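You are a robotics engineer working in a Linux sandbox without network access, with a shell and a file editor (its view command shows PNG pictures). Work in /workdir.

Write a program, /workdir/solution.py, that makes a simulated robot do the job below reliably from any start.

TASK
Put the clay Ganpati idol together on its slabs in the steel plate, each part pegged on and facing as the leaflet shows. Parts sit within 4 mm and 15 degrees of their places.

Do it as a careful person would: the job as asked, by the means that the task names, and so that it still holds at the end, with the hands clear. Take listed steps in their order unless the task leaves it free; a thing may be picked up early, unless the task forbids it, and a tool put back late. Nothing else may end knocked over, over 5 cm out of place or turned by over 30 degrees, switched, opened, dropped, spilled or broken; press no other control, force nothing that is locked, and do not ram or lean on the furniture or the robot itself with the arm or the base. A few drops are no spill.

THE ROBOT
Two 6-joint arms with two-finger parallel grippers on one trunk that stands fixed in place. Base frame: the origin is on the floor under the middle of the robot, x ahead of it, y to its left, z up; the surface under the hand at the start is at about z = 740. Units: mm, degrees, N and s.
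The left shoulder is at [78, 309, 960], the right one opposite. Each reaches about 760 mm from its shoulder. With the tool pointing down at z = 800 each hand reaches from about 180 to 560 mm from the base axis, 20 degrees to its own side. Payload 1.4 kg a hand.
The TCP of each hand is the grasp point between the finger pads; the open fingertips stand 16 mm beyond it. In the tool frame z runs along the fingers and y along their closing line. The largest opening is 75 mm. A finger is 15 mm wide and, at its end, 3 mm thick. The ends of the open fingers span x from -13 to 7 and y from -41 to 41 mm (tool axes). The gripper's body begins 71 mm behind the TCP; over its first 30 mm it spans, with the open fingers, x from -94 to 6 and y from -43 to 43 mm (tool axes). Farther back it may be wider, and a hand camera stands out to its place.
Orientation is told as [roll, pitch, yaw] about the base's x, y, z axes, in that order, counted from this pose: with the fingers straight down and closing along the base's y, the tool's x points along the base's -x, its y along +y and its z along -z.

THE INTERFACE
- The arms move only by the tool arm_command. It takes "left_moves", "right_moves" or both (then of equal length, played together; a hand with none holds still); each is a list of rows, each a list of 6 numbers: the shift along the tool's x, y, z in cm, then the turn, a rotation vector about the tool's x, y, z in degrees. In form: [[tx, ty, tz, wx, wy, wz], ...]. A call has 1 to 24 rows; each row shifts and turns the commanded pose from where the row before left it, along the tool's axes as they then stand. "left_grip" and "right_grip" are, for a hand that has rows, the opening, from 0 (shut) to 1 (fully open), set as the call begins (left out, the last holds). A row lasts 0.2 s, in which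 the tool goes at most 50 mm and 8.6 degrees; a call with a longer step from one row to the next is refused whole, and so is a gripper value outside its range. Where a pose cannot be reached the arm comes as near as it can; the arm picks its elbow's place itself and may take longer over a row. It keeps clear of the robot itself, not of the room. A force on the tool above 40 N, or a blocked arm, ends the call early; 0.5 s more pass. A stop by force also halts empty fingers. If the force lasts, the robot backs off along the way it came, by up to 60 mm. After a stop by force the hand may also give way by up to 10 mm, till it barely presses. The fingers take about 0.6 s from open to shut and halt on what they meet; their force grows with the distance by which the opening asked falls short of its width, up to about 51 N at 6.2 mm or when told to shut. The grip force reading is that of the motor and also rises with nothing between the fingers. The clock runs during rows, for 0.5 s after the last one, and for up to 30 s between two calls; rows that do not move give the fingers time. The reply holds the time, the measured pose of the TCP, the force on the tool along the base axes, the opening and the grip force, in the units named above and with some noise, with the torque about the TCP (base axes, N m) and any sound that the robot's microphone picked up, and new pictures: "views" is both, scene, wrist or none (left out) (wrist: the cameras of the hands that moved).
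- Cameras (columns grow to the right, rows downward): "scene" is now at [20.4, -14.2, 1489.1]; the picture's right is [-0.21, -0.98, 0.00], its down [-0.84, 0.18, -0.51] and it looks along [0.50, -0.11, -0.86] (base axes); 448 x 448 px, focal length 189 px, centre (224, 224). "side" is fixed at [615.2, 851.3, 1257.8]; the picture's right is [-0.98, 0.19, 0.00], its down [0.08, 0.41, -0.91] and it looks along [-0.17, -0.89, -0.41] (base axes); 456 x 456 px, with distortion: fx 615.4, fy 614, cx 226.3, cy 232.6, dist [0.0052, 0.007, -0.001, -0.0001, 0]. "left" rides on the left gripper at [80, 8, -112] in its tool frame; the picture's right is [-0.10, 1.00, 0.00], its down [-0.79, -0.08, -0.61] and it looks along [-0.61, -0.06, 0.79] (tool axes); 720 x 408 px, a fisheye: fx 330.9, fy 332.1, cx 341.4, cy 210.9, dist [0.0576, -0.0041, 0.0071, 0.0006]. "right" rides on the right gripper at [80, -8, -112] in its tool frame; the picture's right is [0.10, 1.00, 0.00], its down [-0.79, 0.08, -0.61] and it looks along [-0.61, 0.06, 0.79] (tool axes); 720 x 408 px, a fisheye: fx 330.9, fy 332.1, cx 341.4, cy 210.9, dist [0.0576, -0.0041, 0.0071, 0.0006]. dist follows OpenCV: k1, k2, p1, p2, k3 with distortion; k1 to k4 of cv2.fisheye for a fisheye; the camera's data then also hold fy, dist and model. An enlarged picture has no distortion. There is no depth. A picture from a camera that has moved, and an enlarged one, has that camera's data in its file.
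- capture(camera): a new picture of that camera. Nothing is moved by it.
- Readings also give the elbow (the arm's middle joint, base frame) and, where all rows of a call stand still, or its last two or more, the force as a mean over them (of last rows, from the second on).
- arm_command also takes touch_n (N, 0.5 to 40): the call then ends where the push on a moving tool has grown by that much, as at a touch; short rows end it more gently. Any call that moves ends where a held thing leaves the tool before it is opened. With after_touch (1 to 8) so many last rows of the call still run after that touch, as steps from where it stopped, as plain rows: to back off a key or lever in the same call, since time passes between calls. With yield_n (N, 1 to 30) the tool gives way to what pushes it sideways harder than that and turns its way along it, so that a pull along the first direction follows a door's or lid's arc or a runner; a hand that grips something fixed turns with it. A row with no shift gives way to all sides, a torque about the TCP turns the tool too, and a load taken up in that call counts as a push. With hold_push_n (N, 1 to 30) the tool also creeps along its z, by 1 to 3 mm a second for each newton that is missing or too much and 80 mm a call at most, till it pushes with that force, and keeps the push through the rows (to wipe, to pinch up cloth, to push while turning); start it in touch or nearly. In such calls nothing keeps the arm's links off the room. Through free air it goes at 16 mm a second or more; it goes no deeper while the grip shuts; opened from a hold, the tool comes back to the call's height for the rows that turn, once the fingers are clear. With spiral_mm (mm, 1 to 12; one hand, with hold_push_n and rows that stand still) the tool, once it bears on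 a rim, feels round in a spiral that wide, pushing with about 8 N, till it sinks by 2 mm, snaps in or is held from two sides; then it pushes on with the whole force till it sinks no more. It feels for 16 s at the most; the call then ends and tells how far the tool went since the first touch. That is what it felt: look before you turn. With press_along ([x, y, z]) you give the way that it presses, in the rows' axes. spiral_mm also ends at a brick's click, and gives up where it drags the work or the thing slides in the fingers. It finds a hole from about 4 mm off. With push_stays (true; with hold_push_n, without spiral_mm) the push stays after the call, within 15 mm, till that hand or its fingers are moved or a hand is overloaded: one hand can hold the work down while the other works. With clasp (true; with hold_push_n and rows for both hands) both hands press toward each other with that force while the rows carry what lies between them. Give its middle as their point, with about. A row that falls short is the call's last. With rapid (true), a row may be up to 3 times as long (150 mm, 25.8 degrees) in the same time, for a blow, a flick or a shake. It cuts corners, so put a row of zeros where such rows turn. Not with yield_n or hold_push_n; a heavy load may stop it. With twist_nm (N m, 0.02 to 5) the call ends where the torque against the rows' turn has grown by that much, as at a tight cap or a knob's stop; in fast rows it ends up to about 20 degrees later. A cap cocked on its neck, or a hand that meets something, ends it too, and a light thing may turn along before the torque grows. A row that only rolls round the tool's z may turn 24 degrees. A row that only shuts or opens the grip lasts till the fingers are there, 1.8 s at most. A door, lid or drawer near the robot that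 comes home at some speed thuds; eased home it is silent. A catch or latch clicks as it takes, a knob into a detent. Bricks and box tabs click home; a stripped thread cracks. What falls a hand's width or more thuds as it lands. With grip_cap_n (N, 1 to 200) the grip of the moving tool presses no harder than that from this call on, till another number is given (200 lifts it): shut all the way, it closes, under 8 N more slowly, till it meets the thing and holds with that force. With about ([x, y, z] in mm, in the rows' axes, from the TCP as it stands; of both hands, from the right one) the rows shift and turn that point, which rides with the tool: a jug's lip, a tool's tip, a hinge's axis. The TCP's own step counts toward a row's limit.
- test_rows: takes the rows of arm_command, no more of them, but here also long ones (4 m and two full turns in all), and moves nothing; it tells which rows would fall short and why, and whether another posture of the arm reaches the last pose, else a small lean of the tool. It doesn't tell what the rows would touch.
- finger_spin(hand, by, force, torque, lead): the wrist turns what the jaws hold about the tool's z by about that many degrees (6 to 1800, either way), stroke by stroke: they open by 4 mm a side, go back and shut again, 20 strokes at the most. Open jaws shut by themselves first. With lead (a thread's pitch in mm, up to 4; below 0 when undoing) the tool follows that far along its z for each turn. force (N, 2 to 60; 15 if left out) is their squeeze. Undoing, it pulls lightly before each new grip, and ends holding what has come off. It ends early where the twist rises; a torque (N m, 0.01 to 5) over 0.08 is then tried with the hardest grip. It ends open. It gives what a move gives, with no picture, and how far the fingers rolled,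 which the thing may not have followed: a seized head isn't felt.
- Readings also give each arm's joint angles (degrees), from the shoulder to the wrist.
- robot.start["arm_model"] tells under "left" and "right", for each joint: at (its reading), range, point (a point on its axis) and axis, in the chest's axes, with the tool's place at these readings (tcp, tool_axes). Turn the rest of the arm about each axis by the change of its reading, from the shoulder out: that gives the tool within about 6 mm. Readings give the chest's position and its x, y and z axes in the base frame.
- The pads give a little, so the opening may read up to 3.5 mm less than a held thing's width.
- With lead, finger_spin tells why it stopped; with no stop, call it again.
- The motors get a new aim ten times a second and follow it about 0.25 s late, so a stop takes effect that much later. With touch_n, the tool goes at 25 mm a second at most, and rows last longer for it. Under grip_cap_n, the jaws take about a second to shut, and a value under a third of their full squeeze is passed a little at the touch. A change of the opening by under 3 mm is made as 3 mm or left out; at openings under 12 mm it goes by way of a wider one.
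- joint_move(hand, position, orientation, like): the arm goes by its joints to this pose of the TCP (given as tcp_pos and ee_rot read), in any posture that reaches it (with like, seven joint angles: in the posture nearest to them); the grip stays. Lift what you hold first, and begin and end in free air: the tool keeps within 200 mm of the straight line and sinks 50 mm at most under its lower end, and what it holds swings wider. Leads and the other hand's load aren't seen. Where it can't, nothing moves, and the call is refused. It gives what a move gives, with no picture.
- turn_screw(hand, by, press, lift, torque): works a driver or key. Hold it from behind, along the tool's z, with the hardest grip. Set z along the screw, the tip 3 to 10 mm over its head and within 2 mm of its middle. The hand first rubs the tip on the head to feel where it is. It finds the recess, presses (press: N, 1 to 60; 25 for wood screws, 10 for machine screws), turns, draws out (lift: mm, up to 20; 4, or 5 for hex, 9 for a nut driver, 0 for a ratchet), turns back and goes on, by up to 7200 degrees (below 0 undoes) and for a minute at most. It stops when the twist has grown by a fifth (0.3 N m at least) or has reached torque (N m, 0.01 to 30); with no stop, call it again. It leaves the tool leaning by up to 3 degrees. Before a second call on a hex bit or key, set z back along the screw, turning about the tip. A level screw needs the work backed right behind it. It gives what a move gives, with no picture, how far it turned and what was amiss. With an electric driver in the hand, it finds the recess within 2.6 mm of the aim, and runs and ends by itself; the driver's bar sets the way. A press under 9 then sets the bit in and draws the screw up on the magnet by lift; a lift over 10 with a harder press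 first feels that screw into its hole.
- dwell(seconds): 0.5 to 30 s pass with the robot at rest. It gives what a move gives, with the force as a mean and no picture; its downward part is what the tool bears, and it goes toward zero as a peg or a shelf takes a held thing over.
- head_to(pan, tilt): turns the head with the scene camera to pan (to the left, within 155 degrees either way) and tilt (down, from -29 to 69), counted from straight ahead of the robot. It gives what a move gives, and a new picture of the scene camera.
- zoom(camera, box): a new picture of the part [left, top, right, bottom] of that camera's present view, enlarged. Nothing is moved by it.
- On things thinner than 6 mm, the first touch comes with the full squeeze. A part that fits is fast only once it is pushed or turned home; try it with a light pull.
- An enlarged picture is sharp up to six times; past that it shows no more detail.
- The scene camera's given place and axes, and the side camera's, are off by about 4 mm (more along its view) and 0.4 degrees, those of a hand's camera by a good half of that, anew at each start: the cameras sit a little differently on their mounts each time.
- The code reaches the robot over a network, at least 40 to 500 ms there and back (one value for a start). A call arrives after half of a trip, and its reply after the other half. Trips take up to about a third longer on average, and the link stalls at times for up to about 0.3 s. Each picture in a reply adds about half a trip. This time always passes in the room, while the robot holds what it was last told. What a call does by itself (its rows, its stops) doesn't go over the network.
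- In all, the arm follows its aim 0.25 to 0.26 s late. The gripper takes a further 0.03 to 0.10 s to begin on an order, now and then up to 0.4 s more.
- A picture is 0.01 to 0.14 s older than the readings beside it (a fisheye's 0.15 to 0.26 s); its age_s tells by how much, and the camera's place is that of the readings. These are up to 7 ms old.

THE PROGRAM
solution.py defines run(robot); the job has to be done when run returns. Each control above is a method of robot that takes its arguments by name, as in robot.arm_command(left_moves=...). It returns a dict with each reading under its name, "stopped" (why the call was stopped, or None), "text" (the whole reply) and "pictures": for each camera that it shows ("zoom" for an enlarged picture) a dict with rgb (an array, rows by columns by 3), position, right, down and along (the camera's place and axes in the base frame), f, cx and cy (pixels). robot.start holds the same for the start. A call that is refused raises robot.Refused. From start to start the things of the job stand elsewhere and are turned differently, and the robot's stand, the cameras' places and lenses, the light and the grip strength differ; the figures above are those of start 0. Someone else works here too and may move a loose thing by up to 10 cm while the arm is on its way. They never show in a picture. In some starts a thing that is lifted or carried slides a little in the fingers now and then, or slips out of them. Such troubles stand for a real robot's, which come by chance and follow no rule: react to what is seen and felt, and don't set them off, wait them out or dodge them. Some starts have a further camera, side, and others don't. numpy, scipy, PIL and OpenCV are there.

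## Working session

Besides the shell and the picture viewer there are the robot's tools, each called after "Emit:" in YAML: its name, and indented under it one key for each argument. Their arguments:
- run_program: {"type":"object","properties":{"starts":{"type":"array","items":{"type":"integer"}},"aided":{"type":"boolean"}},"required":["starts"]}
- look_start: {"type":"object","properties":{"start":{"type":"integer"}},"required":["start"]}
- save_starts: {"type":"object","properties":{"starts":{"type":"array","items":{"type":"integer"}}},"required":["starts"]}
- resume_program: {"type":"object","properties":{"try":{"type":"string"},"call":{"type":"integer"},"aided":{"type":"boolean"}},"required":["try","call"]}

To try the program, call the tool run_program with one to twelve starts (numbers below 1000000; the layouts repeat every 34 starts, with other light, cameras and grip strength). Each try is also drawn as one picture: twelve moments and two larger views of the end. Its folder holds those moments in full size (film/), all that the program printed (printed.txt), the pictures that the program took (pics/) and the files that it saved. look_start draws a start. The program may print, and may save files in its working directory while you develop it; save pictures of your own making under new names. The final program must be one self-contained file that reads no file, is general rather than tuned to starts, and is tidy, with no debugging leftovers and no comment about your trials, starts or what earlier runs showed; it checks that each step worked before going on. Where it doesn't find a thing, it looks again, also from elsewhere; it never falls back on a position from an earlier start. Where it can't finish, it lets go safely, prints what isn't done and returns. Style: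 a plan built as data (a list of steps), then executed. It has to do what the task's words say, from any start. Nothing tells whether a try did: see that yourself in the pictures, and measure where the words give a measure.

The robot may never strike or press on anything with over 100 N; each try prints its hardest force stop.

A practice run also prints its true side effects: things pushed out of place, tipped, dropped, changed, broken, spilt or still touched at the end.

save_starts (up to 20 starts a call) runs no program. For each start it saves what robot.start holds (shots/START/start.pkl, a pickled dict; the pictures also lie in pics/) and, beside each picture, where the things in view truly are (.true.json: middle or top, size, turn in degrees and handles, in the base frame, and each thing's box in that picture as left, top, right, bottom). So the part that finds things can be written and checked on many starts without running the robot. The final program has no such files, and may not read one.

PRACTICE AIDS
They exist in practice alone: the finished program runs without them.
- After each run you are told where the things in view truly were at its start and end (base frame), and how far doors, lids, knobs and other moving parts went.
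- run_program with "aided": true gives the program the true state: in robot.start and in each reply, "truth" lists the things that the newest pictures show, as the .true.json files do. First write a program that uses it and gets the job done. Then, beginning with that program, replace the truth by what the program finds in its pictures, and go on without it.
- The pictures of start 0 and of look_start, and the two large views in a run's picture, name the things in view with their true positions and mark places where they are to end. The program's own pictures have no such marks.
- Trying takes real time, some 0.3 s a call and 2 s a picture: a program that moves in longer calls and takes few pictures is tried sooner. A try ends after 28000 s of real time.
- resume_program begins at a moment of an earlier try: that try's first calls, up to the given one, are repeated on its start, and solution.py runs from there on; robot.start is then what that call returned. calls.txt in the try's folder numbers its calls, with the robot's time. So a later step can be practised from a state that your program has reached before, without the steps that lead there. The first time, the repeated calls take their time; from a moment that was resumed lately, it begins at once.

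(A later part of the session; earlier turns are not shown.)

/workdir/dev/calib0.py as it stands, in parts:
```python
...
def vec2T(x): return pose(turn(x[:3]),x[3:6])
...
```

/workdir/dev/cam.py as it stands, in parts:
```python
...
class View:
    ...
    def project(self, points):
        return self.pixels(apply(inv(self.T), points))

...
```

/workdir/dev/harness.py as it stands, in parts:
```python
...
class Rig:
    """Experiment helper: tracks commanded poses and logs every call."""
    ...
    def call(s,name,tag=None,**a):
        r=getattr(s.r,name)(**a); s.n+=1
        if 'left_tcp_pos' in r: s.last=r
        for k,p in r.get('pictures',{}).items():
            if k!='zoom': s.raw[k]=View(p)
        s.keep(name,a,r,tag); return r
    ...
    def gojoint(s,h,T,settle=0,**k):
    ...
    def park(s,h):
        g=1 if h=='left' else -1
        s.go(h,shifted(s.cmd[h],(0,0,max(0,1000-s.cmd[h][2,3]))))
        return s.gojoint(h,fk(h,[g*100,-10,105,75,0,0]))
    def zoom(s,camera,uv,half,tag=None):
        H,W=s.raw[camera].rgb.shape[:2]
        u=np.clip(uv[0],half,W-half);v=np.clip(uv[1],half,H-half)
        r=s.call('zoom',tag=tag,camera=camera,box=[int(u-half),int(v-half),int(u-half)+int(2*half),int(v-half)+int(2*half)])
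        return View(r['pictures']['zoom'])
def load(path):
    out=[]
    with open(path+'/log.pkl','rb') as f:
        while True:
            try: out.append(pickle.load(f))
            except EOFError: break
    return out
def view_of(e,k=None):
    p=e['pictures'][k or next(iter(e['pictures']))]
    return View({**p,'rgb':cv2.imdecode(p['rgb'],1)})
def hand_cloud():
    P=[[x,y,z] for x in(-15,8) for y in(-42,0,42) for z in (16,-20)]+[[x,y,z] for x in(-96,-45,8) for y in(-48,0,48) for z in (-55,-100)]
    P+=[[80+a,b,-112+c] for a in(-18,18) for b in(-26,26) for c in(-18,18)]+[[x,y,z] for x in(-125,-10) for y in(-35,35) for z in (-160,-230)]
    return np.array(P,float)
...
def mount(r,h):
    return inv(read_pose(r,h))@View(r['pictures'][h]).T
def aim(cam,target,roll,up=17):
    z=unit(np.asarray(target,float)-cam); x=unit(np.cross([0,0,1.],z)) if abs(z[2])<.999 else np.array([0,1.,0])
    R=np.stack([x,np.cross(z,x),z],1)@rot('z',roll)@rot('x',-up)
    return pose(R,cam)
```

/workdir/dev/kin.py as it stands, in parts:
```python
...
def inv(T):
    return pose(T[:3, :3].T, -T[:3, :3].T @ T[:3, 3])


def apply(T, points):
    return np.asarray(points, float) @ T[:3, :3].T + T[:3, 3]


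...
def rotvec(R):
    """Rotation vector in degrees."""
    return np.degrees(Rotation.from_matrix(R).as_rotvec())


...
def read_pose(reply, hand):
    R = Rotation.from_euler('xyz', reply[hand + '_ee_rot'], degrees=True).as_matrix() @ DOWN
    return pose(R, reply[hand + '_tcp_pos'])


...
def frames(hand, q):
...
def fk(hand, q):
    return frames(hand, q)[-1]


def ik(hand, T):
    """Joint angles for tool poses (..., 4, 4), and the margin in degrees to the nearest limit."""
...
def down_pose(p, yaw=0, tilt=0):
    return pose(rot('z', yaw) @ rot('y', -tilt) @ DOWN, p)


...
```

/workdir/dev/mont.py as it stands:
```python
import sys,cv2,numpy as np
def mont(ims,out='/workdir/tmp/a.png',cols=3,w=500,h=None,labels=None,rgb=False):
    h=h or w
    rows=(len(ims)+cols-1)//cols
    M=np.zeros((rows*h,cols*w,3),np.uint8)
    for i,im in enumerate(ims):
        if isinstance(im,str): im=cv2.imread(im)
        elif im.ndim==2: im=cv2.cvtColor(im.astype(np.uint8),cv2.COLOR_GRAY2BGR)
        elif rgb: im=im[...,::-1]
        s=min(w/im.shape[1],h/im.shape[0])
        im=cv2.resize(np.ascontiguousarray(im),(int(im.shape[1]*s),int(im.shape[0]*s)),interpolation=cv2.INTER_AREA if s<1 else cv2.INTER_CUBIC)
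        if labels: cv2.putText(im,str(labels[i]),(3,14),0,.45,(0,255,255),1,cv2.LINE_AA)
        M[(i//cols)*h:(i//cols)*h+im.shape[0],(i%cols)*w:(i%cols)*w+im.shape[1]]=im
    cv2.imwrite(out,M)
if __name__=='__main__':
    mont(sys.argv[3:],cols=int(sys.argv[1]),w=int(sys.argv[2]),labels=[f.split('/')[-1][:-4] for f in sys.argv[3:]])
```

```bash
cd /workdir; cat > dev/calib2.py <<'EOF'
import sys; sys.path.insert(0,'/workdir/dev')
from calib0 import *
obs,P=pickle.load(open('tmp/obs.pkl','rb'))
np.set_printoptions(precision=2)
def torques(h,q):
    F=frames(h,q); masses=[(1,(0,0,132),1.5),(2,(130,0,50),1.0),(3,(50,0,20),.45),(4,(10,0,0),.4),(5,(70,0,0),.7)]
    t=np.zeros(6)
    for j,ax in enumerate((2,1,1,1,2,0)):
        for k,c,m in masses:
            if k>=j: t[j]+=np.cross(apply(F[k],c)-F[j][:3,3],[0,0,-9.81*m])@F[j][:3,ax]/1000
    return t
D={}
for run in ('006_start2','006_start9','006_start13'):
  L=load('runs/'+run)
  for h in ('right','left'):
    O=[o for o in obs if o['run']==run and o['h']==h]
    M=inv(read_pose(L[0],h))@view_of(L[0],h).T
    for o in O:
        o['q']=ik(h,o['v'].T@inv(M))[0]; o['t']=torques(h,o['q']); o['lag']=ik(h,o['cmd'][h])[0]-o['q']
    D[run,h]=(O,M)
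def fit(name,nx,dq,prior):
  print(name)
  for (run,h),(O,M) in D.items():
    def f(x,raw=False):
        r=[]
        for o in O:
            C=fk(h,o['q']+x[:6]+dq(x[18:],o))@M@vec2T(x[6:12]); E=inv(o['C'])
            E=inv(C)@o['B']@vec2T(x[12:18])@E
            r.append(np.r_[rotvec(E[:3,:3])/.1,(apply(E,(0,0,137))-(0,0,137))/.3])
        if raw: return np.array(r)*[.1,.1,.1,.3,.3,.3]
        return np.r_[np.ravel(r),x[:6]/2,x[6:9]/.2,x[9:12]/2,x[12:15]/[.2,.2,.4],x[15:18]/.5,x[18:]/prior]
    r=least_squares(f,np.zeros(18+nx),loss='soft_l1',f_scale=2); e=f(r.x,True)
    print(run[-3:],h[0],'err',np.median(abs(e),0)*1.5,'off',r.x[:6],'cam',r.x[6:12],'\n      ',r.x[18:])
if __name__=='__main__':
  fit('offsets',1,lambda x,o:0,1)
  fit('grav',4,lambda x,o:np.r_[0,x,0]*o['t'],1)
  fit('grav+lag',10,lambda x,o:np.r_[0,x[:4],0]*o['t']+x[4:]*np.tanh(o['lag']/.1),1)
  fit('grav+gain',10,lambda x,o:np.r_[0,x[:4],0]*o['t']+x[4:]*(o['q']-[0,30,90,55,0,0])/57,1)
EOF
python3 dev/calib2.py
```

```text
offsets
rt2 r err [0.14 0.19 0.15 0.53 0.78 0.51] off [-0.08 -0.52  0.49  1.96 -0.3   1.19] cam [ 0.14 -0.09 -0.06  0.43 -1.55 -0.39] 
       [0.]
rt2 l err [0.13 0.19 0.14 0.88 1.   0.77] off [ 0.68 -0.19  0.49  2.44 -0.38  0.25] cam [-0.   -0.1  -0.05 -0.77 -1.58 -0.03] 
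       [0.]
rt9 r err [0.2  0.13 0.21 0.68 0.54 0.62] off [ 0.1  -0.59  1.05 -0.13 -1.39  2.  ] cam [-0.1  -0.19 -0.14  0.77  0.13 -3.65] 
       [0.]
rt9 l err [0.12 0.12 0.1  0.67 0.54 0.49] off [ 0.81  0.24  0.2   0.82 -1.37  0.69] cam [ 0.03 -0.05 -0.02 -0.31 -0.82  6.05] 
       [0.]
t13 r err [0.17 0.24 0.22 0.77 0.66 0.62] off [-0.11 -0.6   0.9   1.23 -1.04  2.77] cam [0.08 0.08 0.06 1.28 0.47 1.47] 
       [0.]
t13 l err [0.12 0.17 0.1  0.83 0.59 0.72] off [-0.29 -0.14  0.56  1.56  2.47  4.64] cam [-0.   -0.04 -0.04  1.8  -0.6   3.84] 
       [0.]
grav
rt2 r err [0.17 0.2  0.15 0.52 0.67 0.43] off [-0.04 -0.69  0.48  2.2  -0.32  1.18] cam [ 0.11 -0.07 -0.05  0.47 -1.91  0.2 ] 
       [ 0.02 -0.05  0.45  0.14]
rt2 l err [0.1  0.16 0.12 0.83 0.97 0.73] off [ 0.72 -0.19  0.67  2.2  -0.41  0.26] cam [ 0.02 -0.09 -0.05 -0.74 -1.91  0.4 ] 
       [ 0.01 -0.07  0.49  0.18]
rt9 r err [0.17 0.15 0.22 0.44 0.54 0.46] off [ 0.13 -1.13  0.85  0.39 -1.44  2.03] cam [-0.13 -0.16 -0.12  0.89 -0.3  -2.93] 
       [ 0.04 -0.05  0.63 -0.14]
rt9 l err [0.12 0.11 0.1  0.68 0.48 0.59] off [ 0.83 -0.3   0.38  0.87 -1.37  0.69] cam [ 0.03 -0.05 -0.02 -0.27 -0.65  5.82] 
       [ 0.04 -0.03  0.17  0.01]
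t13 r err [0.16 0.15 0.2  0.43 0.62 0.43] off [-0.1  -0.83  0.64  1.65 -1.08  2.75] cam [ 0.06  0.1   0.07  1.41 -0.18  2.47] 
       [ 0.03 -0.04  0.62 -0.  ]
t13 l err [0.14 0.14 0.1  0.57 0.56 0.69] off [-0.32 -0.45  0.38  1.52  2.54  4.63] cam [-0.   -0.02 -0.02  1.82 -0.8   4.05] 
       [ 0.03 -0.02  0.56 -0.22]
grav+lag
rt2 r err [0.17 0.19 0.06 0.42 0.57 0.36] off [-0.04 -0.68  0.18  2.26 -0.36  1.21] cam [ 0.1  -0.07 -0.05  0.42 -1.56 -0.06] 
       [ 0.03 -0.01  0.41  0.23 -0.12 -0.03  0.01  0.01  0.02 -0.04]
rt2 l err [0.13 0.17 0.08 0.65 0.37 0.5 ] off [ 0.66 -0.05  0.67  2.29 -0.38  0.26] cam [ 0.01 -0.11 -0.05 -0.97 -1.52 -0.08] 
       [ 0.01 -0.09  0.39  0.42 -0.1  -0.03 -0.01 -0.02  0.04 -0.01]
rt9 r err [0.15 0.16 0.13 0.48 0.52 0.44] off [ 0.19 -1.13  0.71  0.34 -1.45  2.03] cam [-0.13 -0.16 -0.12  0.9  -0.02 -3.22] 
       [ 0.05 -0.02  0.6   0.07 -0.1  -0.04 -0.02 -0.03  0.06 -0.07]
rt9 l err [0.12 0.11 0.08 0.39 0.49 0.62] off [ 0.87 -0.32  0.1   0.9  -1.34  0.68] cam [ 0.04 -0.05 -0.02 -0.29 -0.5   5.29] 
       [ 0.05  0.01  0.15  0.14 -0.11 -0.04 -0.01 -0.01  0.02 -0.05]
t13 r err [0.14 0.16 0.12 0.57 0.57 0.32] off [-0.08 -0.81  0.38  1.67 -1.07  2.73] cam [ 0.05  0.11  0.07  1.48 -0.09  2.29] 
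       [ 0.04  0.01  0.57  0.01 -0.11 -0.04  0.   -0.    0.   -0.08]
t13 l err [0.15 0.14 0.11 0.36 0.43 0.44] off [-0.35 -0.34  0.4   1.46  2.46  4.62] cam [-0.01 -0.01 -0.01  1.92 -0.65  3.81] 
       [ 0.02 -0.01  0.42  0.17 -0.07 -0.05 -0.04  0.01  0.08 -0.  ]
grav+gain
rt2 r err [0.17 0.2  0.1  0.53 0.7  0.5 ] off [-0.01 -0.98  0.6   2.12 -0.33  1.17] cam [ 0.11 -0.07 -0.05  0.47 -1.66 -0.1 ] 
       [ 0.06 -0.09  0.59  0.4  -0.12 -0.28  0.08  0.22  0.13 -0.01]
rt2 l err [0.14 0.16 0.11 0.83 0.84 0.59] off [ 0.55  2.26 -1.29  2.09 -0.45  0.22] cam [-0.   -0.08 -0.04 -0.73 -1.32 -0.38] 
       [-0.2   0.23  0.66  0.81 -0.32  1.39  0.28  0.49  0.25  0.03]
rt9 r err [0.19 0.16 0.16 0.49 0.43 0.38] off [ 0.28 -0.96  0.8   0.47 -1.45  2.03] cam [-0.16 -0.17 -0.13  0.86  0.58 -3.94] 
       [ 0.03 -0.01  0.24 -0.48 -0.19 -0.15 -0.41 -0.66 -0.24 -0.03]
rt9 l err [0.12 0.16 0.09 0.65 0.55 0.38] off [ 0.5   0.66  0.02  0.71 -1.45  0.69] cam [ 0.01 -0.04 -0.02 -0.24  0.45  4.5 ] 
       [-0.02  0.01  0.27  0.69 -0.43  0.17 -0.15  0.04  0.21 -0.01]
t13 r err [0.17 0.13 0.14 0.51 0.5  0.37] off [ 0.02 -0.22  0.04  1.82 -1.09  2.76] cam [0.04 0.09 0.06 1.4  0.34 1.87] 
       [-0.03  0.07  0.2   0.06 -0.19  0.25 -0.22 -0.54 -0.05 -0.02]
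t13 l err [0.14 0.14 0.1  0.54 0.46 0.49] off [-0.58  1.78 -0.57  1.2   2.41  4.6 ] cam [-0.01 -0.01 -0.02  1.82 -0.32  3.45] 
       [-0.16  0.13  0.79  0.25 -0.31  1.16  0.07  0.38  0.24 -0.01]
```

```bash
cd /workdir
cat > solution.py <<'EOF'
import sys; sys.path.insert(0,'/workdir/dev')
from harness import *
def run(robot):
    g=Rig(robot); rng=np.random.default_rng(int(robot.start['left_tcp_pos'][0]*10))
    g.park('left');g.park('right')
    g.call('head_to',pan=-15,tilt=58,tag='head')
    truth=robot.start['truth']
    base=np.array(truth[0]['centre'])
    C=np.array([t['centre'] for t in truth[1:]]+[truth[8]['centre']+np.array([255,3,50])])
    halo=C[-1]; post=truth[1]['centre']+np.array([110,140,0])
    g.zoom('scene',g.raw['scene'].project(base),37.5,tag='base')
    for x,y in [(a,b) for a in (-110,130) for b in (-400,-220,230,430)]:
        g.zoom('scene',g.raw['scene'].project(base+[x,y,0]),37.5,tag='tile')
    def ok(T):
        P=apply(T,hand_cloud())
        if P[:,0].min()<150 or P[:,1].min()<-720: return False
        need=np.full(len(P),815.)
        need[np.linalg.norm(P[:,:2]-halo[:2],axis=1)<130]=960
        need[np.linalg.norm(P[:,:2]-post[:2],axis=1)<100]=860
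        need[np.linalg.norm(P[:,:2]-C[0,:2],axis=1)<90]=840
        rel=P-np.array([base[0],base[1],740])
        if ((rel[:,0]>130+0.4*np.clip(rel[:,2]-20,0,300))&(abs(rel[:,1])<280)&(rel[:,2]<340)).any(): return False
        return (P[:,2]>need).all()
    def path(h,B):
        q0=ik(h,g.cmd[h])[0];q1=ik(h,B)[0]
        return all(ok(fk(h,q0+(q1-q0)*t)) for t in np.linspace(0,1,20)[1:])
    def sph(az,el): return np.array([np.cos(np.radians(el))*np.cos(np.radians(az)),np.cos(np.radians(el))*np.sin(np.radians(az)),np.sin(np.radians(el))])
    for h in ('right','left'):
        M=mount(robot.start,h); n=0
        g.gojoint(h,down_pose((330,300 if h=='left' else -300,980)))
        for _ in range(40000):
            d=rng.uniform(190,420 if h=='left' else 330)
            T=aim(base+d*sph(rng.uniform(0,360),rng.uniform(20,88)),base+rng.normal(0,15,3),rng.uniform(-180,180),rng.uniform(15,22))@inv(M)
            if ik(h,T)[1]<4 or not ok(T) or not path(h,T): continue
            g.gojoint(h,T,settle=1,views='wrist',tag=('raw',h))
            g.zoom(h,g.raw[h].project(base),min(200,331*110/d+22),tag=('zoom',h)); n+=1
            if n>=10: break
        mine=[i for i,c in enumerate(C) if (c[1]>base[1])==(h=='left')]
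        for k in range(40):
            i=mine[k%len(mine)]; el=rng.choice([12,20,30,45,60,80]); az=rng.uniform(0,360)
            for j in range(4000):
                c=C[i]+rng.uniform(160,280)*sph(az+rng.normal(0,10+j/15),min(89,el+rng.uniform(0,3+j/100)))
                T=aim(c,C[i],rng.uniform(-180,180),rng.uniform(12,22))@inv(M)
                if ik(h,T)[1]>4 and ok(T) and path(h,T): break
            else: continue
            g.gojoint(h,T,settle=1,views='wrist',tag=('rawp',h))
            v=g.raw[h]; uv=v.project(C); d=np.linalg.norm(C-v.T[:3,3],axis=1)
            see=[j for j in np.argsort(d) if j!=i and d[j]<340 and 110<uv[j,0]<570 and 45<uv[j,1]<150]
            for j in [i]+see[:2]:
                g.zoom(h,uv[j],max(50,331*(105 if j==15 else 62)/d[j]),tag=('part',h,int(j)+1))
        g.gojoint(h,down_pose((330,300 if h=='left' else -300,1000))) if path(h,down_pose((330,300 if h=='left' else -300,1000))) else None
        g.park(h)
EOF
```

```text
(no output)
```

Emit:
run_program:
  starts: [0,1,3,4,5,6,7,10,14,15,17,19]
  aided: true

```text
start 0: the program ran to its end; ended at 613 s after 286 calls; force stops 0; side effects: none; picture: runs/007_start0/film.png
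truly, at the start (base frame, mm): idol base middle [475.0, -196.0, 760.0], turned -89.0 degrees; belly ball middle [478.0, 40.0, 780.0], turned -90.0 degrees; chest piece middle [479.0, -447.0, 773.0], turned -78.0 degrees; right leg middle [274.0, 16.0, 759.0], turned 156.0 degrees; blessing arm middle [333.0, 289.0, 764.0], turned 82.0 degrees; bolster middle [485.0, 199.0, 763.0], turned -9.0 degrees; ear middle [435.0, 265.0, 745.0], turned 167.0 degrees; left leg middle [372.0, -429.0, 769.0], turned 33.0 degrees; open-handed arm middle [353.0, -543.0, 776.0], turned -90.0 degrees; bolster middle [438.0, -559.0, 763.0], turned -23.0 degrees; ear middle [533.0, -400.0, 773.0], turned 99.0 degrees; elephant head middle [685.0, 66.0, 767.0], turned -27.0 degrees; trunk middle [516.0, 125.0, 768.0], turned -61.0 degrees; crown middle [679.0, -526.0, 762.0], turned -91.0 degrees; little modak middle [372.0, -610.0, 763.0], turned 117.0 degrees; little mouse middle [303.0, 221.0, 761.0], turned -162.0 degrees
truly, at the end (base frame, mm): idol base middle [475.0, -196.0, 760.0], turned -89.0 degrees; belly ball middle [478.0, 40.0, 780.0], turned -90.0 degrees; chest piece middle [479.0, -447.0, 773.0], turned -78.0 degrees; right leg middle [274.0, 16.0, 759.0], turned 156.0 degrees; blessing arm middle [333.0, 289.0, 764.0], turned 82.0 degrees; bolster middle [485.0, 199.0, 763.0], turned -9.0 degrees; ear middle [435.0, 265.0, 745.0], turned 167.0 degrees; left leg middle [372.0, -429.0, 769.0], turned 33.0 degrees; open-handed arm middle [353.0, -543.0, 776.0], turned -90.0 degrees; bolster middle [438.0, -559.0, 763.0], turned -23.0 degrees; ear middle [533.0, -400.0, 773.0], turned 99.0 degrees; elephant head middle [685.0, 66.0, 767.0], turned -27.0 degrees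; trunk middle [516.0, 125.0, 768.0], turned -61.0 degrees; crown middle [679.0, -526.0, 762.0], turned -91.0 degrees; little modak middle [372.0, -610.0, 763.0], turned 117.0 degrees; little mouse middle [303.0, 221.0, 761.0], turned -162.0 degrees

start 1: the program ran to its end; ended at 424 s after 257 calls; force stops 0; side effects: none; picture: runs/007_start1/film.png
truly, at the start (base frame, mm): idol base middle [518.0, -149.0, 760.0], turned -88.0 degrees; belly ball middle [528.0, 90.0, 780.0], turned -90.0 degrees; chest piece middle [496.0, -403.0, 773.0], turned -98.0 degrees; right leg middle [348.0, 61.0, 769.0], turned 89.0 degrees; blessing arm middle [411.0, 201.0, 776.0], turned -90.0 degrees; bolster middle [492.0, 280.0, 763.0], turned -97.0 degrees; ear middle [476.0, 359.0, 745.0], turned -39.0 degrees; left leg middle [407.0, -387.0, 769.0], turned -96.0 degrees; open-handed arm middle [402.0, -481.0, 776.0], turned -90.0 degrees; bolster middle [490.0, -530.0, 763.0], turned -86.0 degrees; ear middle [589.0, -457.0, 773.0], turned -93.0 degrees; elephant head middle [626.0, 53.0, 778.0], turned -85.0 degrees; trunk middle [744.0, 140.0, 756.0], turned 104.0 degrees; crown middle [706.0, -455.0, 762.0], turned -130.0 degrees; little modak middle [341.0, -579.0, 751.0], turned -126.0 degrees; little mouse middle [387.0, 348.0, 749.0], turned 25.0 degrees
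truly, at the end (base frame, mm): idol base middle [518.0, -149.0, 760.0], turned -88.0 degrees; belly ball middle [528.0, 90.0, 780.0], turned -90.0 degrees; chest piece middle [554.0, -460.0, 773.0], turned -98.0 degrees; right leg middle [348.0, 61.0, 769.0], turned 89.0 degrees; blessing arm middle [411.0, 201.0, 776.0], turned -90.0 degrees; bolster middle [492.0, 280.0, 763.0], turned -97.0 degrees; ear middle [476.0, 359.0, 745.0], turned -39.0 degrees; left leg middle [407.0, -387.0, 769.0], turned -96.0 degrees; open-handed arm middle [402.0, -481.0, 776.0], turned -90.0 degrees; bolster middle [490.0, -530.0, 763.0], turned -86.0 degrees; ear middle [589.0, -457.0, 773.0], turned -93.0 degrees; elephant head middle [626.0, 53.0, 778.0], turned -85.0 degrees; trunk middle [744.0, 140.0, 756.0], turned 104.0 degrees; crown middle [706.0, -455.0, 762.0], turned -130.0 degrees; little modak middle [341.0, -579.0, 751.0], turned -126.0 degrees; little mouse middle [387.0, 348.0, 749.0], turned 25.0 degrees

start 3: the program ran to its end; ended at 406 s after 268 calls; force stops 0; side effects: none; picture: runs/007_start3/film.png
truly, at the start (base frame, mm): idol base middle [533.0, -240.0, 760.0], turned -90.0 degrees; belly ball middle [511.0, -13.0, 780.0], turned -90.0 degrees; chest piece middle [563.0, -449.0, 773.0], turned 153.0 degrees; right leg middle [385.0, -35.0, 769.0], turned 8.0 degrees; blessing arm middle [350.0, 86.0, 776.0], turned -31.0 degrees; bolster middle [589.0, 224.0, 751.0], turned 9.0 degrees; ear middle [487.0, 96.0, 773.0], turned 13.0 degrees; left leg middle [404.0, -498.0, 769.0], turned -11.0 degrees; open-handed arm middle [402.0, -581.0, 776.0], turned -90.0 degrees; bolster middle [523.0, -585.0, 763.0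], turned 79.0 degrees; ear middle [587.0, -628.0, 773.0], turned -74.0 degrees; elephant head middle [727.0, 42.0, 767.0], turned 39.0 degrees; trunk middle [623.0, 149.0, 771.0], turned -72.0 degrees; crown middle [732.0, -547.0, 762.0], turned 111.0 degrees; little modak middle [349.0, -665.0, 763.0], turned -162.0 degrees; little mouse middle [550.0, 118.0, 761.0], turned -117.0 degrees
truly, at the end (base frame, mm): idol base middle [533.0, -240.0, 760.0], turned -90.0 degrees; belly ball middle [511.0, -13.0, 780.0], turned -90.0 degrees; chest piece middle [563.0, -449.0, 773.0], turned 153.0 degrees; right leg middle [385.0, -35.0, 769.0], turned 8.0 degrees; blessing arm middle [350.0, 86.0, 776.0], turned -31.0 degrees; bolster middle [589.0, 224.0, 751.0], turned 9.0 degrees; ear middle [487.0, 96.0, 773.0], turned 13.0 degrees; left leg middle [404.0, -498.0, 769.0], turned -11.0 degrees; open-handed arm middle [402.0, -581.0, 776.0], turned -90.0 degrees; bolster middle [523.0, -585.0, 763.0], turned 79.0 degrees; ear middle [587.0, -628.0, 773.0], turned -74.0 degrees; elephant head middle [727.0, 42.0, 767.0], turned 39.0 degrees; trunk middle [623.0, 149.0, 771.0], turned -72.0 degrees; crown middle [732.0, -547.0, 762.0], turned 111.0 degrees; little modak middle [349.0, -665.0, 763.0], turned -162.0 degrees; little mouse middle [550.0, 118.0, 761.0], turned -117.0 degrees

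start 4: the program ran to its end; ended at 501 s after 279 calls; force stops 0; side effects: none; picture: runs/007_start4/film.png
truly, at the start (base frame, mm): idol base middle [414.0, -251.0, 760.0], turned -89.0 degrees; belly ball middle [428.0, -10.0, 780.0], turned -90.0 degrees; chest piece middle [409.0, -481.0, 773.0], turned 77.0 degrees; right leg middle [242.0, -27.0, 768.0], turned -76.0 degrees; blessing arm middle [256.0, 93.0, 776.0], turned -114.0 degrees; bolster middle [357.0, 231.0, 751.0], turned 63.0 degrees; ear middle [418.0, 160.0, 773.0], turned 179.0 degrees; left leg middle [323.0, -491.0, 769.0], turned -96.0 degrees; open-handed arm middle [317.0, -585.0, 776.0], turned -90.0 degrees; bolster middle [405.0, -634.0, 763.0], turned -86.0 degrees; ear middle [474.0, -599.0, 773.0], turned -36.0 degrees; elephant head middle [515.0, -34.0, 778.0], turned 75.0 degrees; trunk middle [589.0, 123.0, 756.0], turned -169.0 degrees; crown middle [540.0, -465.0, 774.0], turned -90.0 degrees; little modak middle [343.0, -640.0, 763.0], turned -176.0 degrees; little mouse middle [448.0, 101.0, 761.0], turned -62.0 degrees
truly, at the end (base frame, mm): idol base middle [414.0, -251.0, 760.0], turned -89.0 degrees; belly ball middle [428.0, -10.0, 780.0], turned -90.0 degrees; chest piece middle [409.0, -481.0, 773.0], turned 77.0 degrees; right leg middle [242.0, -27.0, 768.0], turned -76.0 degrees; blessing arm middle [256.0, 93.0, 776.0], turned -114.0 degrees; bolster middle [357.0, 231.0, 751.0], turned 63.0 degrees; ear middle [418.0, 160.0, 773.0], turned 179.0 degrees; left leg middle [323.0, -491.0, 769.0], turned -96.0 degrees; open-handed arm middle [317.0, -585.0, 776.0], turned -90.0 degrees; bolster middle [405.0, -634.0,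 763.0], turned -86.0 degrees; ear middle [474.0, -599.0, 773.0], turned -36.0 degrees; elephant head middle [515.0, -34.0, 778.0], turned 75.0 degrees; trunk middle [589.0, 123.0, 756.0], turned -169.0 degrees; crown middle [540.0, -465.0, 774.0], turned -90.0 degrees; little modak middle [343.0, -640.0, 763.0], turned -176.0 degrees; little mouse middle [448.0, 101.0, 761.0], turned -62.0 degrees

start 5: the program ran to its end; ended at 493 s after 309 calls; force stops 0; side effects: none; picture: runs/007_start5/film.png
truly, at the start (base frame, mm): idol base middle [427.0, -147.0, 760.0], turned -88.0 degrees; belly ball middle [428.0, 90.0, 780.0], turned -90.0 degrees; chest piece middle [459.0, -457.0, 773.0], turned 90.0 degrees; right leg middle [298.0, 97.0, 769.0], turned 148.0 degrees; blessing arm middle [347.0, 341.0, 764.0], turned -73.0 degrees; bolster middle [479.0, 305.0, 757.0], turned 96.0 degrees; ear middle [223.0, 214.0, 750.0], turned -137.0 degrees; left leg middle [281.0, -399.0, 769.0], turned -21.0 degrees; open-handed arm middle [302.0, -481.0, 776.0], turned -90.0 degrees; bolster middle [302.0, -529.0, 763.0], turned -21.0 degrees; ear middle [351.0, -538.0, 773.0], turned -95.0 degrees; elephant head middle [559.0, 152.0, 778.0], turned -78.0 degrees; trunk middle [551.0, 252.0, 763.0], turned 74.0 degrees; crown middle [523.0, -360.0, 774.0], turned -90.0 degrees; little modak middle [252.0, -516.0, 763.0], turned -99.0 degrees; little mouse middle [375.0, 195.0, 761.0], turned -158.0 degrees
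truly, at the end (base frame, mm): idol base middle [427.0, -147.0, 760.0], turned -88.0 degrees; belly ball middle [428.0, 90.0, 780.0], turned -90.0 degrees; chest piece middle [459.0, -457.0, 773.0], turned 90.0 degrees; right leg middle [298.0, 97.0, 769.0], turned 148.0 degrees; blessing arm middle [347.0, 341.0, 764.0], turned -73.0 degrees; bolster middle [479.0, 305.0, 757.0], turned 96.0 degrees; ear middle [223.0, 214.0, 750.0], turned -137.0 degrees; left leg middle [281.0, -399.0, 769.0], turned -21.0 degrees; open-handed arm middle [302.0, -481.0, 776.0], turned -90.0 degrees; bolster middle [302.0, -529.0, 763.0], turned -21.0 degrees; ear middle [351.0, -538.0, 773.0], turned -95.0 degrees; elephant head middle [559.0, 152.0, 778.0], turned -78.0 degrees; trunk middle [551.0, 252.0, 763.0], turned 74.0 degrees; crown middle [523.0, -360.0, 774.0], turned -90.0 degrees; little modak middle [252.0, -516.0, 763.0], turned -99.0 degrees; little mouse middle [375.0, 195.0, 761.0], turned -158.0 degrees

start 6: the program ran to its end; ended at 628 s after 310 calls; force stops 0; side effects: none; picture: runs/007_start6/film.png
truly, at the start (base frame, mm): idol base middle [433.0, -140.0, 760.0], turned -90.0 degrees; belly ball middle [428.0, 90.0, 780.0], turned -90.0 degrees; chest piece middle [421.0, -356.0, 773.0], turned -29.0 degrees; right leg middle [237.0, 76.0, 766.0], turned -113.0 degrees; blessing arm middle [334.0, 200.0, 776.0], turned -23.0 degrees; bolster middle [301.0, 315.0, 751.0], turned 178.0 degrees; ear middle [429.0, 341.0, 745.0], turned -65.0 degrees; left leg middle [312.0, -348.0, 769.0], turned -64.0 degrees; open-handed arm middle [301.0, -483.0, 776.0], turned -87.0 degrees; bolster middle [391.0, -527.0,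 763.0], turned -83.0 degrees; ear middle [418.0, -469.0, 773.0], turned 152.0 degrees; elephant head middle [544.0, 154.0, 778.0], turned 117.0 degrees; trunk middle [614.0, 92.0, 756.0], turned -18.0 degrees; crown middle [517.0, -352.0, 774.0], turned -87.0 degrees; little modak middle [262.0, -522.0, 763.0], turned -105.0 degrees; little mouse middle [245.0, 351.0, 749.0], turned -66.0 degrees
truly, at the end (base frame, mm): idol base middle [433.0, -140.0, 760.0], turned -90.0 degrees; belly ball middle [428.0, 90.0, 780.0], turned -90.0 degrees; chest piece middle [421.0, -356.0, 773.0], turned -29.0 degrees; right leg middle [237.0, 76.0, 766.0], turned -113.0 degrees; blessing arm middle [334.0, 200.0, 776.0], turned -23.0 degrees; bolster middle [301.0, 315.0, 751.0], turned 178.0 degrees; ear middle [429.0, 341.0, 745.0], turned -65.0 degrees; left leg middle [312.0, -348.0, 769.0], turned -64.0 degrees; open-handed arm middle [301.0, -483.0, 776.0], turned -87.0 degrees; bolster middle [391.0, -527.0, 763.0], turned -83.0 degrees; ear middle [418.0, -469.0, 773.0], turned 152.0 degrees; elephant head middle [544.0, 154.0, 778.0], turned 117.0 degrees; trunk middle [614.0, 92.0, 756.0], turned -18.0 degrees; crown middle [517.0, -352.0, 774.0], turned -87.0 degrees; little modak middle [262.0, -522.0, 763.0], turned -105.0 degrees; little mouse middle [245.0, 351.0, 749.0], turned -66.0 degrees

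start 7: the program ran to its end; ended at 421 s after 276 calls; force stops 0; side effects: none; picture: runs/007_start7/film.png
truly, at the start (base frame, mm): idol base middle [481.0, -247.0, 760.0], turned -90.0 degrees; belly ball middle [478.0, -10.0, 780.0], turned -90.0 degrees; chest piece middle [478.0, -485.0, 773.0], turned -78.0 degrees; right leg middle [357.0, 7.0, 769.0], turned -84.0 degrees; blessing arm middle [513.0, 222.0, 764.0], turned -58.0 degrees; bolster middle [302.0, 137.0, 763.0], turned -31.0 degrees; ear middle [392.0, 242.0, 745.0], turned -95.0 degrees; left leg middle [386.0, -504.0, 769.0], turned -140.0 degrees; open-handed arm middle [352.0, -581.0, 776.0], turned -90.0 degrees; bolster middle [441.0, -610.0, 763.0], turned 4.0 degrees; ear middle [496.0, -562.0, 773.0], turned 22.0 degrees; elephant head middle [605.0, -39.0, 778.0], turned 7.0 degrees; trunk middle [604.0, 83.0, 765.0], turned -3.0 degrees; crown middle [656.0, -494.0, 762.0], turned 102.0 degrees; little modak middle [284.0, -668.0, 752.0], turned 80.0 degrees; little mouse middle [425.0, 209.0, 750.0], turned -109.0 degrees
truly, at the end (base frame, mm): idol base middle [481.0, -247.0, 760.0], turned -90.0 degrees; belly ball middle [478.0, -10.0, 780.0], turned -90.0 degrees; chest piece middle [478.0, -485.0, 773.0], turned -78.0 degrees; right leg middle [357.0, 7.0, 769.0], turned -84.0 degrees; blessing arm middle [513.0, 222.0, 764.0], turned -58.0 degrees; bolster middle [302.0, 137.0, 763.0], turned -31.0 degrees; ear middle [392.0, 242.0, 745.0], turned -95.0 degrees; left leg middle [386.0, -504.0, 769.0], turned -140.0 degrees; open-handed arm middle [352.0, -581.0, 776.0], turned -90.0 degrees; bolster middle [441.0, -610.0, 763.0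], turned 4.0 degrees; ear middle [496.0, -562.0, 773.0], turned 22.0 degrees; elephant head middle [605.0, -39.0, 778.0], turned 7.0 degrees; trunk middle [604.0, 83.0, 765.0], turned -3.0 degrees; crown middle [656.0, -494.0, 762.0], turned 102.0 degrees; little modak middle [284.0, -668.0, 752.0], turned 80.0 degrees; little mouse middle [425.0, 209.0, 750.0], turned -109.0 degrees

start 10: the program ran to its end; ended at 438 s after 290 calls; force stops 0; side effects: none; picture: runs/007_start10/film.png
truly, at the start (base frame, mm): idol base middle [409.0, -252.0, 760.0], turned -90.0 degrees; belly ball middle [428.0, -10.0, 780.0], turned -90.0 degrees; chest piece middle [434.0, -465.0, 773.0], turned 19.0 degrees; right leg middle [259.0, 18.0, 769.0], turned -82.0 degrees; blessing arm middle [255.0, 208.0, 764.0], turned 88.0 degrees; bolster middle [350.0, 203.0, 757.0], turned -127.0 degrees; ear middle [432.0, 221.0, 745.0], turned -107.0 degrees; left leg middle [324.0, -490.0, 769.0], turned -128.0 degrees; open-handed arm middle [302.0, -581.0, 776.0], turned -90.0 degrees; bolster middle [390.0, -630.0, 763.0], turned -86.0 degrees; ear middle [472.0, -544.0, 773.0], turned -165.0 degrees; elephant head middle [543.0, 12.0, 778.0], turned -160.0 degrees; trunk middle [599.0, 187.0, 756.0], turned 166.0 degrees; crown middle [624.0, -515.0, 762.0], turned 172.0 degrees; little modak middle [236.0, -623.0, 752.0], turned -73.0 degrees; little mouse middle [433.0, 124.0, 761.0], turned -83.0 degrees
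truly, at the end (base frame, mm): idol base middle [409.0, -252.0, 760.0], turned -90.0 degrees; belly ball middle [428.0, -10.0, 780.0], turned -90.0 degrees; chest piece middle [434.0, -465.0, 773.0], turned 19.0 degrees; right leg middle [259.0, 18.0, 769.0], turned -82.0 degrees; blessing arm middle [255.0, 208.0, 764.0], turned 88.0 degrees; bolster middle [350.0, 203.0, 757.0], turned -127.0 degrees; ear middle [432.0, 221.0, 745.0], turned -107.0 degrees; left leg middle [324.0, -490.0, 769.0], turned -128.0 degrees; open-handed arm middle [302.0, -581.0, 776.0], turned -90.0 degrees; bolster middle [390.0, -630.0, 763.0], turned -86.0 degrees; ear middle [472.0, -544.0, 773.0], turned -165.0 degrees; elephant head middle [543.0, 12.0, 778.0], turned -160.0 degrees; trunk middle [599.0, 187.0, 756.0], turned 166.0 degrees; crown middle [624.0, -515.0, 762.0], turned 172.0 degrees; little modak middle [236.0, -623.0, 752.0], turned -73.0 degrees; little mouse middle [433.0, 124.0, 761.0], turned -83.0 degrees

start 14: the program ran to its end; ended at 451 s after 275 calls; force stops 0; side effects: none; picture: runs/007_start14/film.png
truly, at the start (base frame, mm): idol base middle [417.0, -181.0, 760.0], turned -89.0 degrees; belly ball middle [420.0, 44.0, 780.0], turned -91.0 degrees; chest piece middle [464.0, -425.0, 773.0], turned 14.0 degrees; right leg middle [285.0, 65.0, 769.0], turned 144.0 degrees; blessing arm middle [473.0, 211.0, 776.0], turned 82.0 degrees; bolster middle [372.0, 145.0, 763.0], turned 108.0 degrees; ear middle [344.0, 322.0, 745.0], turned 18.0 degrees; left leg middle [335.0, -408.0, 769.0], turned -166.0 degrees; open-handed arm middle [302.0, -531.0, 776.0], turned -90.0 degrees; bolster middle [491.0, -501.0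, 763.0], turned -75.0 degrees; ear middle [430.0, -588.0, 773.0], turned -61.0 degrees; elephant head middle [585.0, 87.0, 771.0], turned 76.0 degrees; trunk middle [586.0, 205.0, 751.0], turned 24.0 degrees; crown middle [612.0, -498.0, 762.0], turned -167.0 degrees; little modak middle [283.0, -595.0, 763.0], turned -90.0 degrees; little mouse middle [268.0, 179.0, 761.0], turned 175.0 degrees
truly, at the end (base frame, mm): idol base middle [417.0, -181.0, 760.0], turned -89.0 degrees; belly ball middle [420.0, 44.0, 780.0], turned -91.0 degrees; chest piece middle [464.0, -425.0, 773.0], turned 14.0 degrees; right leg middle [285.0, 65.0, 769.0], turned 144.0 degrees; blessing arm middle [473.0, 211.0, 776.0], turned 82.0 degrees; bolster middle [372.0, 145.0, 763.0], turned 108.0 degrees; ear middle [344.0, 322.0, 745.0], turned 18.0 degrees; left leg middle [335.0, -408.0, 769.0], turned -166.0 degrees; open-handed arm middle [302.0, -531.0, 776.0], turned -90.0 degrees; bolster middle [491.0, -501.0, 763.0], turned -75.0 degrees; ear middle [430.0, -588.0, 773.0], turned -61.0 degrees; elephant head middle [585.0, 87.0, 771.0], turned 76.0 degrees; trunk middle [586.0, 205.0, 751.0], turned 24.0 degrees; crown middle [612.0, -498.0, 762.0], turned -167.0 degrees; little modak middle [283.0, -595.0, 763.0], turned -90.0 degrees; little mouse middle [268.0, 179.0, 761.0], turned 175.0 degrees

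start 15: the program ran to its end; ended at 489 s after 279 calls; force stops 0; side effects: none; picture: runs/007_start15/film.png
truly, at the start (base frame, mm): idol base middle [489.0, -80.0, 760.0], turned -89.0 degrees; belly ball middle [528.0, 140.0, 780.0], turned -90.0 degrees; chest piece middle [524.0, -302.0, 773.0], turned -82.0 degrees; right leg middle [333.0, 133.0, 764.0], turned 109.0 degrees; blessing arm middle [494.0, 324.0, 776.0], turned 108.0 degrees; bolster middle [570.0, 248.0, 763.0], turned -176.0 degrees; ear middle [527.0, 365.0, 745.0], turned 137.0 degrees; left leg middle [404.0, -331.0, 769.0], turned -99.0 degrees; open-handed arm middle [394.0, -425.0, 776.0], turned -93.0 degrees; bolster middle [504.0, -383.0, 763.0], turned -34.0 degrees; ear middle [558.0, -476.0, 773.0], turned 112.0 degrees; elephant head middle [723.0, 237.0, 766.0], turned 112.0 degrees; trunk middle [656.0, 230.0, 756.0], turned -69.0 degrees; crown middle [621.0, -314.0, 774.0], turned -93.0 degrees; little modak middle [376.0, -525.0, 751.0], turned -26.0 degrees; little mouse middle [361.0, 363.0, 749.0], turned 101.0 degrees
truly, at the end (base frame, mm): idol base middle [489.0, -80.0, 760.0], turned -89.0 degrees; belly ball middle [528.0, 140.0, 780.0], turned -90.0 degrees; chest piece middle [524.0, -302.0, 773.0], turned -82.0 degrees; right leg middle [333.0, 133.0, 764.0], turned 109.0 degrees; blessing arm middle [494.0, 324.0, 776.0], turned 108.0 degrees; bolster middle [570.0, 248.0, 763.0], turned -176.0 degrees; ear middle [527.0, 365.0, 745.0], turned 137.0 degrees; left leg middle [404.0, -331.0, 769.0], turned -99.0 degrees; open-handed arm middle [394.0, -425.0, 776.0], turned -93.0 degrees; bolster middle [504.0, -383.0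, 763.0], turned -34.0 degrees; elephant head middle [723.0, 237.0, 766.0], turned 112.0 degrees; trunk middle [656.0, 230.0, 756.0], turned -69.0 degrees; crown middle [621.0, -314.0, 774.0], turned -93.0 degrees; little modak middle [376.0, -525.0, 751.0], turned -26.0 degrees; little mouse middle [361.0, 363.0, 749.0], turned 101.0 degrees; halo middle [629.0, -450.0, 831.0], turned -93.0 degrees

start 17: the program ran to its end; ended at 582 s after 296 calls; force stops 0; side effects: none; picture: runs/007_start17/film.png
truly, at the start (base frame, mm): idol base middle [504.0, -144.0, 760.0], turned -92.0 degrees; belly ball middle [516.0, 89.0, 780.0], turned -90.0 degrees; chest piece middle [496.0, -394.0, 773.0], turned -113.0 degrees; right leg middle [395.0, 106.0, 769.0], turned -84.0 degrees; blessing arm middle [452.0, 352.0, 764.0], turned 24.0 degrees; bolster middle [380.0, 248.0, 763.0], turned 113.0 degrees; ear middle [545.0, 187.0, 773.0], turned -42.0 degrees; left leg middle [400.0, -352.0, 769.0], turned 176.0 degrees; open-handed arm middle [402.0, -481.0, 776.0], turned -90.0 degrees; bolster middle [502.0, -486.0, 763.0], turned 39.0 degrees; ear middle [549.0, -536.0, 773.0], turned -17.0 degrees; elephant head middle [617.0, 186.0, 778.0], turned 90.0 degrees; trunk middle [706.0, 161.0, 756.0], turned -10.0 degrees; crown middle [623.0, -360.0, 774.0], turned -90.0 degrees; little modak middle [470.0, -548.0, 763.0], turned -11.0 degrees; little mouse middle [521.0, 344.0, 749.0], turned -60.0 degrees
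truly, at the end (base frame, mm): idol base middle [504.0, -144.0, 760.0], turned -92.0 degrees; belly ball middle [516.0, 89.0, 780.0], turned -90.0 degrees; chest piece middle [496.0, -394.0, 773.0], turned -113.0 degrees; right leg middle [395.0, 106.0, 769.0], turned -84.0 degrees; blessing arm middle [452.0, 352.0, 764.0], turned 24.0 degrees; bolster middle [380.0, 248.0, 763.0], turned 113.0 degrees; ear middle [545.0, 187.0, 773.0], turned -42.0 degrees; left leg middle [400.0, -352.0, 769.0], turned 176.0 degrees; open-handed arm middle [402.0, -481.0, 776.0], turned -90.0 degrees; bolster middle [502.0, -486.0, 763.0], turned 39.0 degrees; ear middle [549.0, -536.0, 773.0], turned -17.0 degrees; elephant head middle [617.0, 186.0, 778.0], turned 90.0 degrees; trunk middle [706.0, 161.0, 756.0], turned -10.0 degrees; crown middle [623.0, -360.0, 774.0], turned -90.0 degrees; little modak middle [470.0, -548.0, 763.0], turned -11.0 degrees; little mouse middle [521.0, 344.0, 749.0], turned -60.0 degrees

start 19: the program ran to its end; ended at 487 s after 270 calls; force stops 0; side effects: none; picture: runs/007_start19/film.png
truly, at the start (base frame, mm): idol base middle [483.0, -140.0, 760.0], turned -90.0 degrees; belly ball middle [478.0, 90.0, 780.0], turned -90.0 degrees; chest piece middle [530.0, -375.0, 773.0], turned -152.0 degrees; right leg middle [333.0, 86.0, 769.0], turned 98.0 degrees; blessing arm middle [417.0, 345.0, 764.0], turned 66.0 degrees; bolster middle [478.0, 189.0, 763.0], turned -176.0 degrees; ear middle [552.0, 338.0, 745.0], turned -43.0 degrees; left leg middle [348.0, -355.0, 769.0], turned 35.0 degrees; open-handed arm middle [352.0, -481.0, 776.0], turned -90.0 degrees; bolster middle [476.0, -453.0,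 763.0], turned -102.0 degrees; ear middle [422.0, -458.0, 773.0], turned 93.0 degrees; elephant head middle [559.0, 54.0, 778.0], turned -113.0 degrees; trunk middle [714.0, 110.0, 756.0], turned 82.0 degrees; crown middle [656.0, -416.0, 762.0], turned 76.0 degrees; little modak middle [398.0, -536.0, 763.0], turned 124.0 degrees; little mouse middle [413.0, 282.0, 761.0], turned 113.0 degrees
truly, at the end (base frame, mm): idol base middle [483.0, -140.0, 760.0], turned -90.0 degrees; belly ball middle [478.0, 90.0, 780.0], turned -90.0 degrees; chest piece middle [530.0, -375.0, 773.0], turned -152.0 degrees; right leg middle [333.0, 86.0, 769.0], turned 98.0 degrees; blessing arm middle [417.0, 345.0, 764.0], turned 66.0 degrees; bolster middle [478.0, 189.0, 763.0], turned -176.0 degrees; ear middle [552.0, 338.0, 745.0], turned -43.0 degrees; left leg middle [348.0, -355.0, 769.0], turned 35.0 degrees; open-handed arm middle [352.0, -481.0, 776.0], turned -90.0 degrees; bolster middle [476.0, -453.0, 763.0], turned -102.0 degrees; ear middle [422.0, -458.0, 773.0], turned 93.0 degrees; elephant head middle [559.0, 54.0, 778.0], turned -113.0 degrees; trunk middle [714.0, 110.0, 756.0], turned 82.0 degrees; crown middle [656.0, -416.0, 762.0], turned 76.0 degrees; little modak middle [398.0, -536.0, 763.0], turned 124.0 degrees; little mouse middle [413.0, 282.0, 761.0], turned 113.0 degrees
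```

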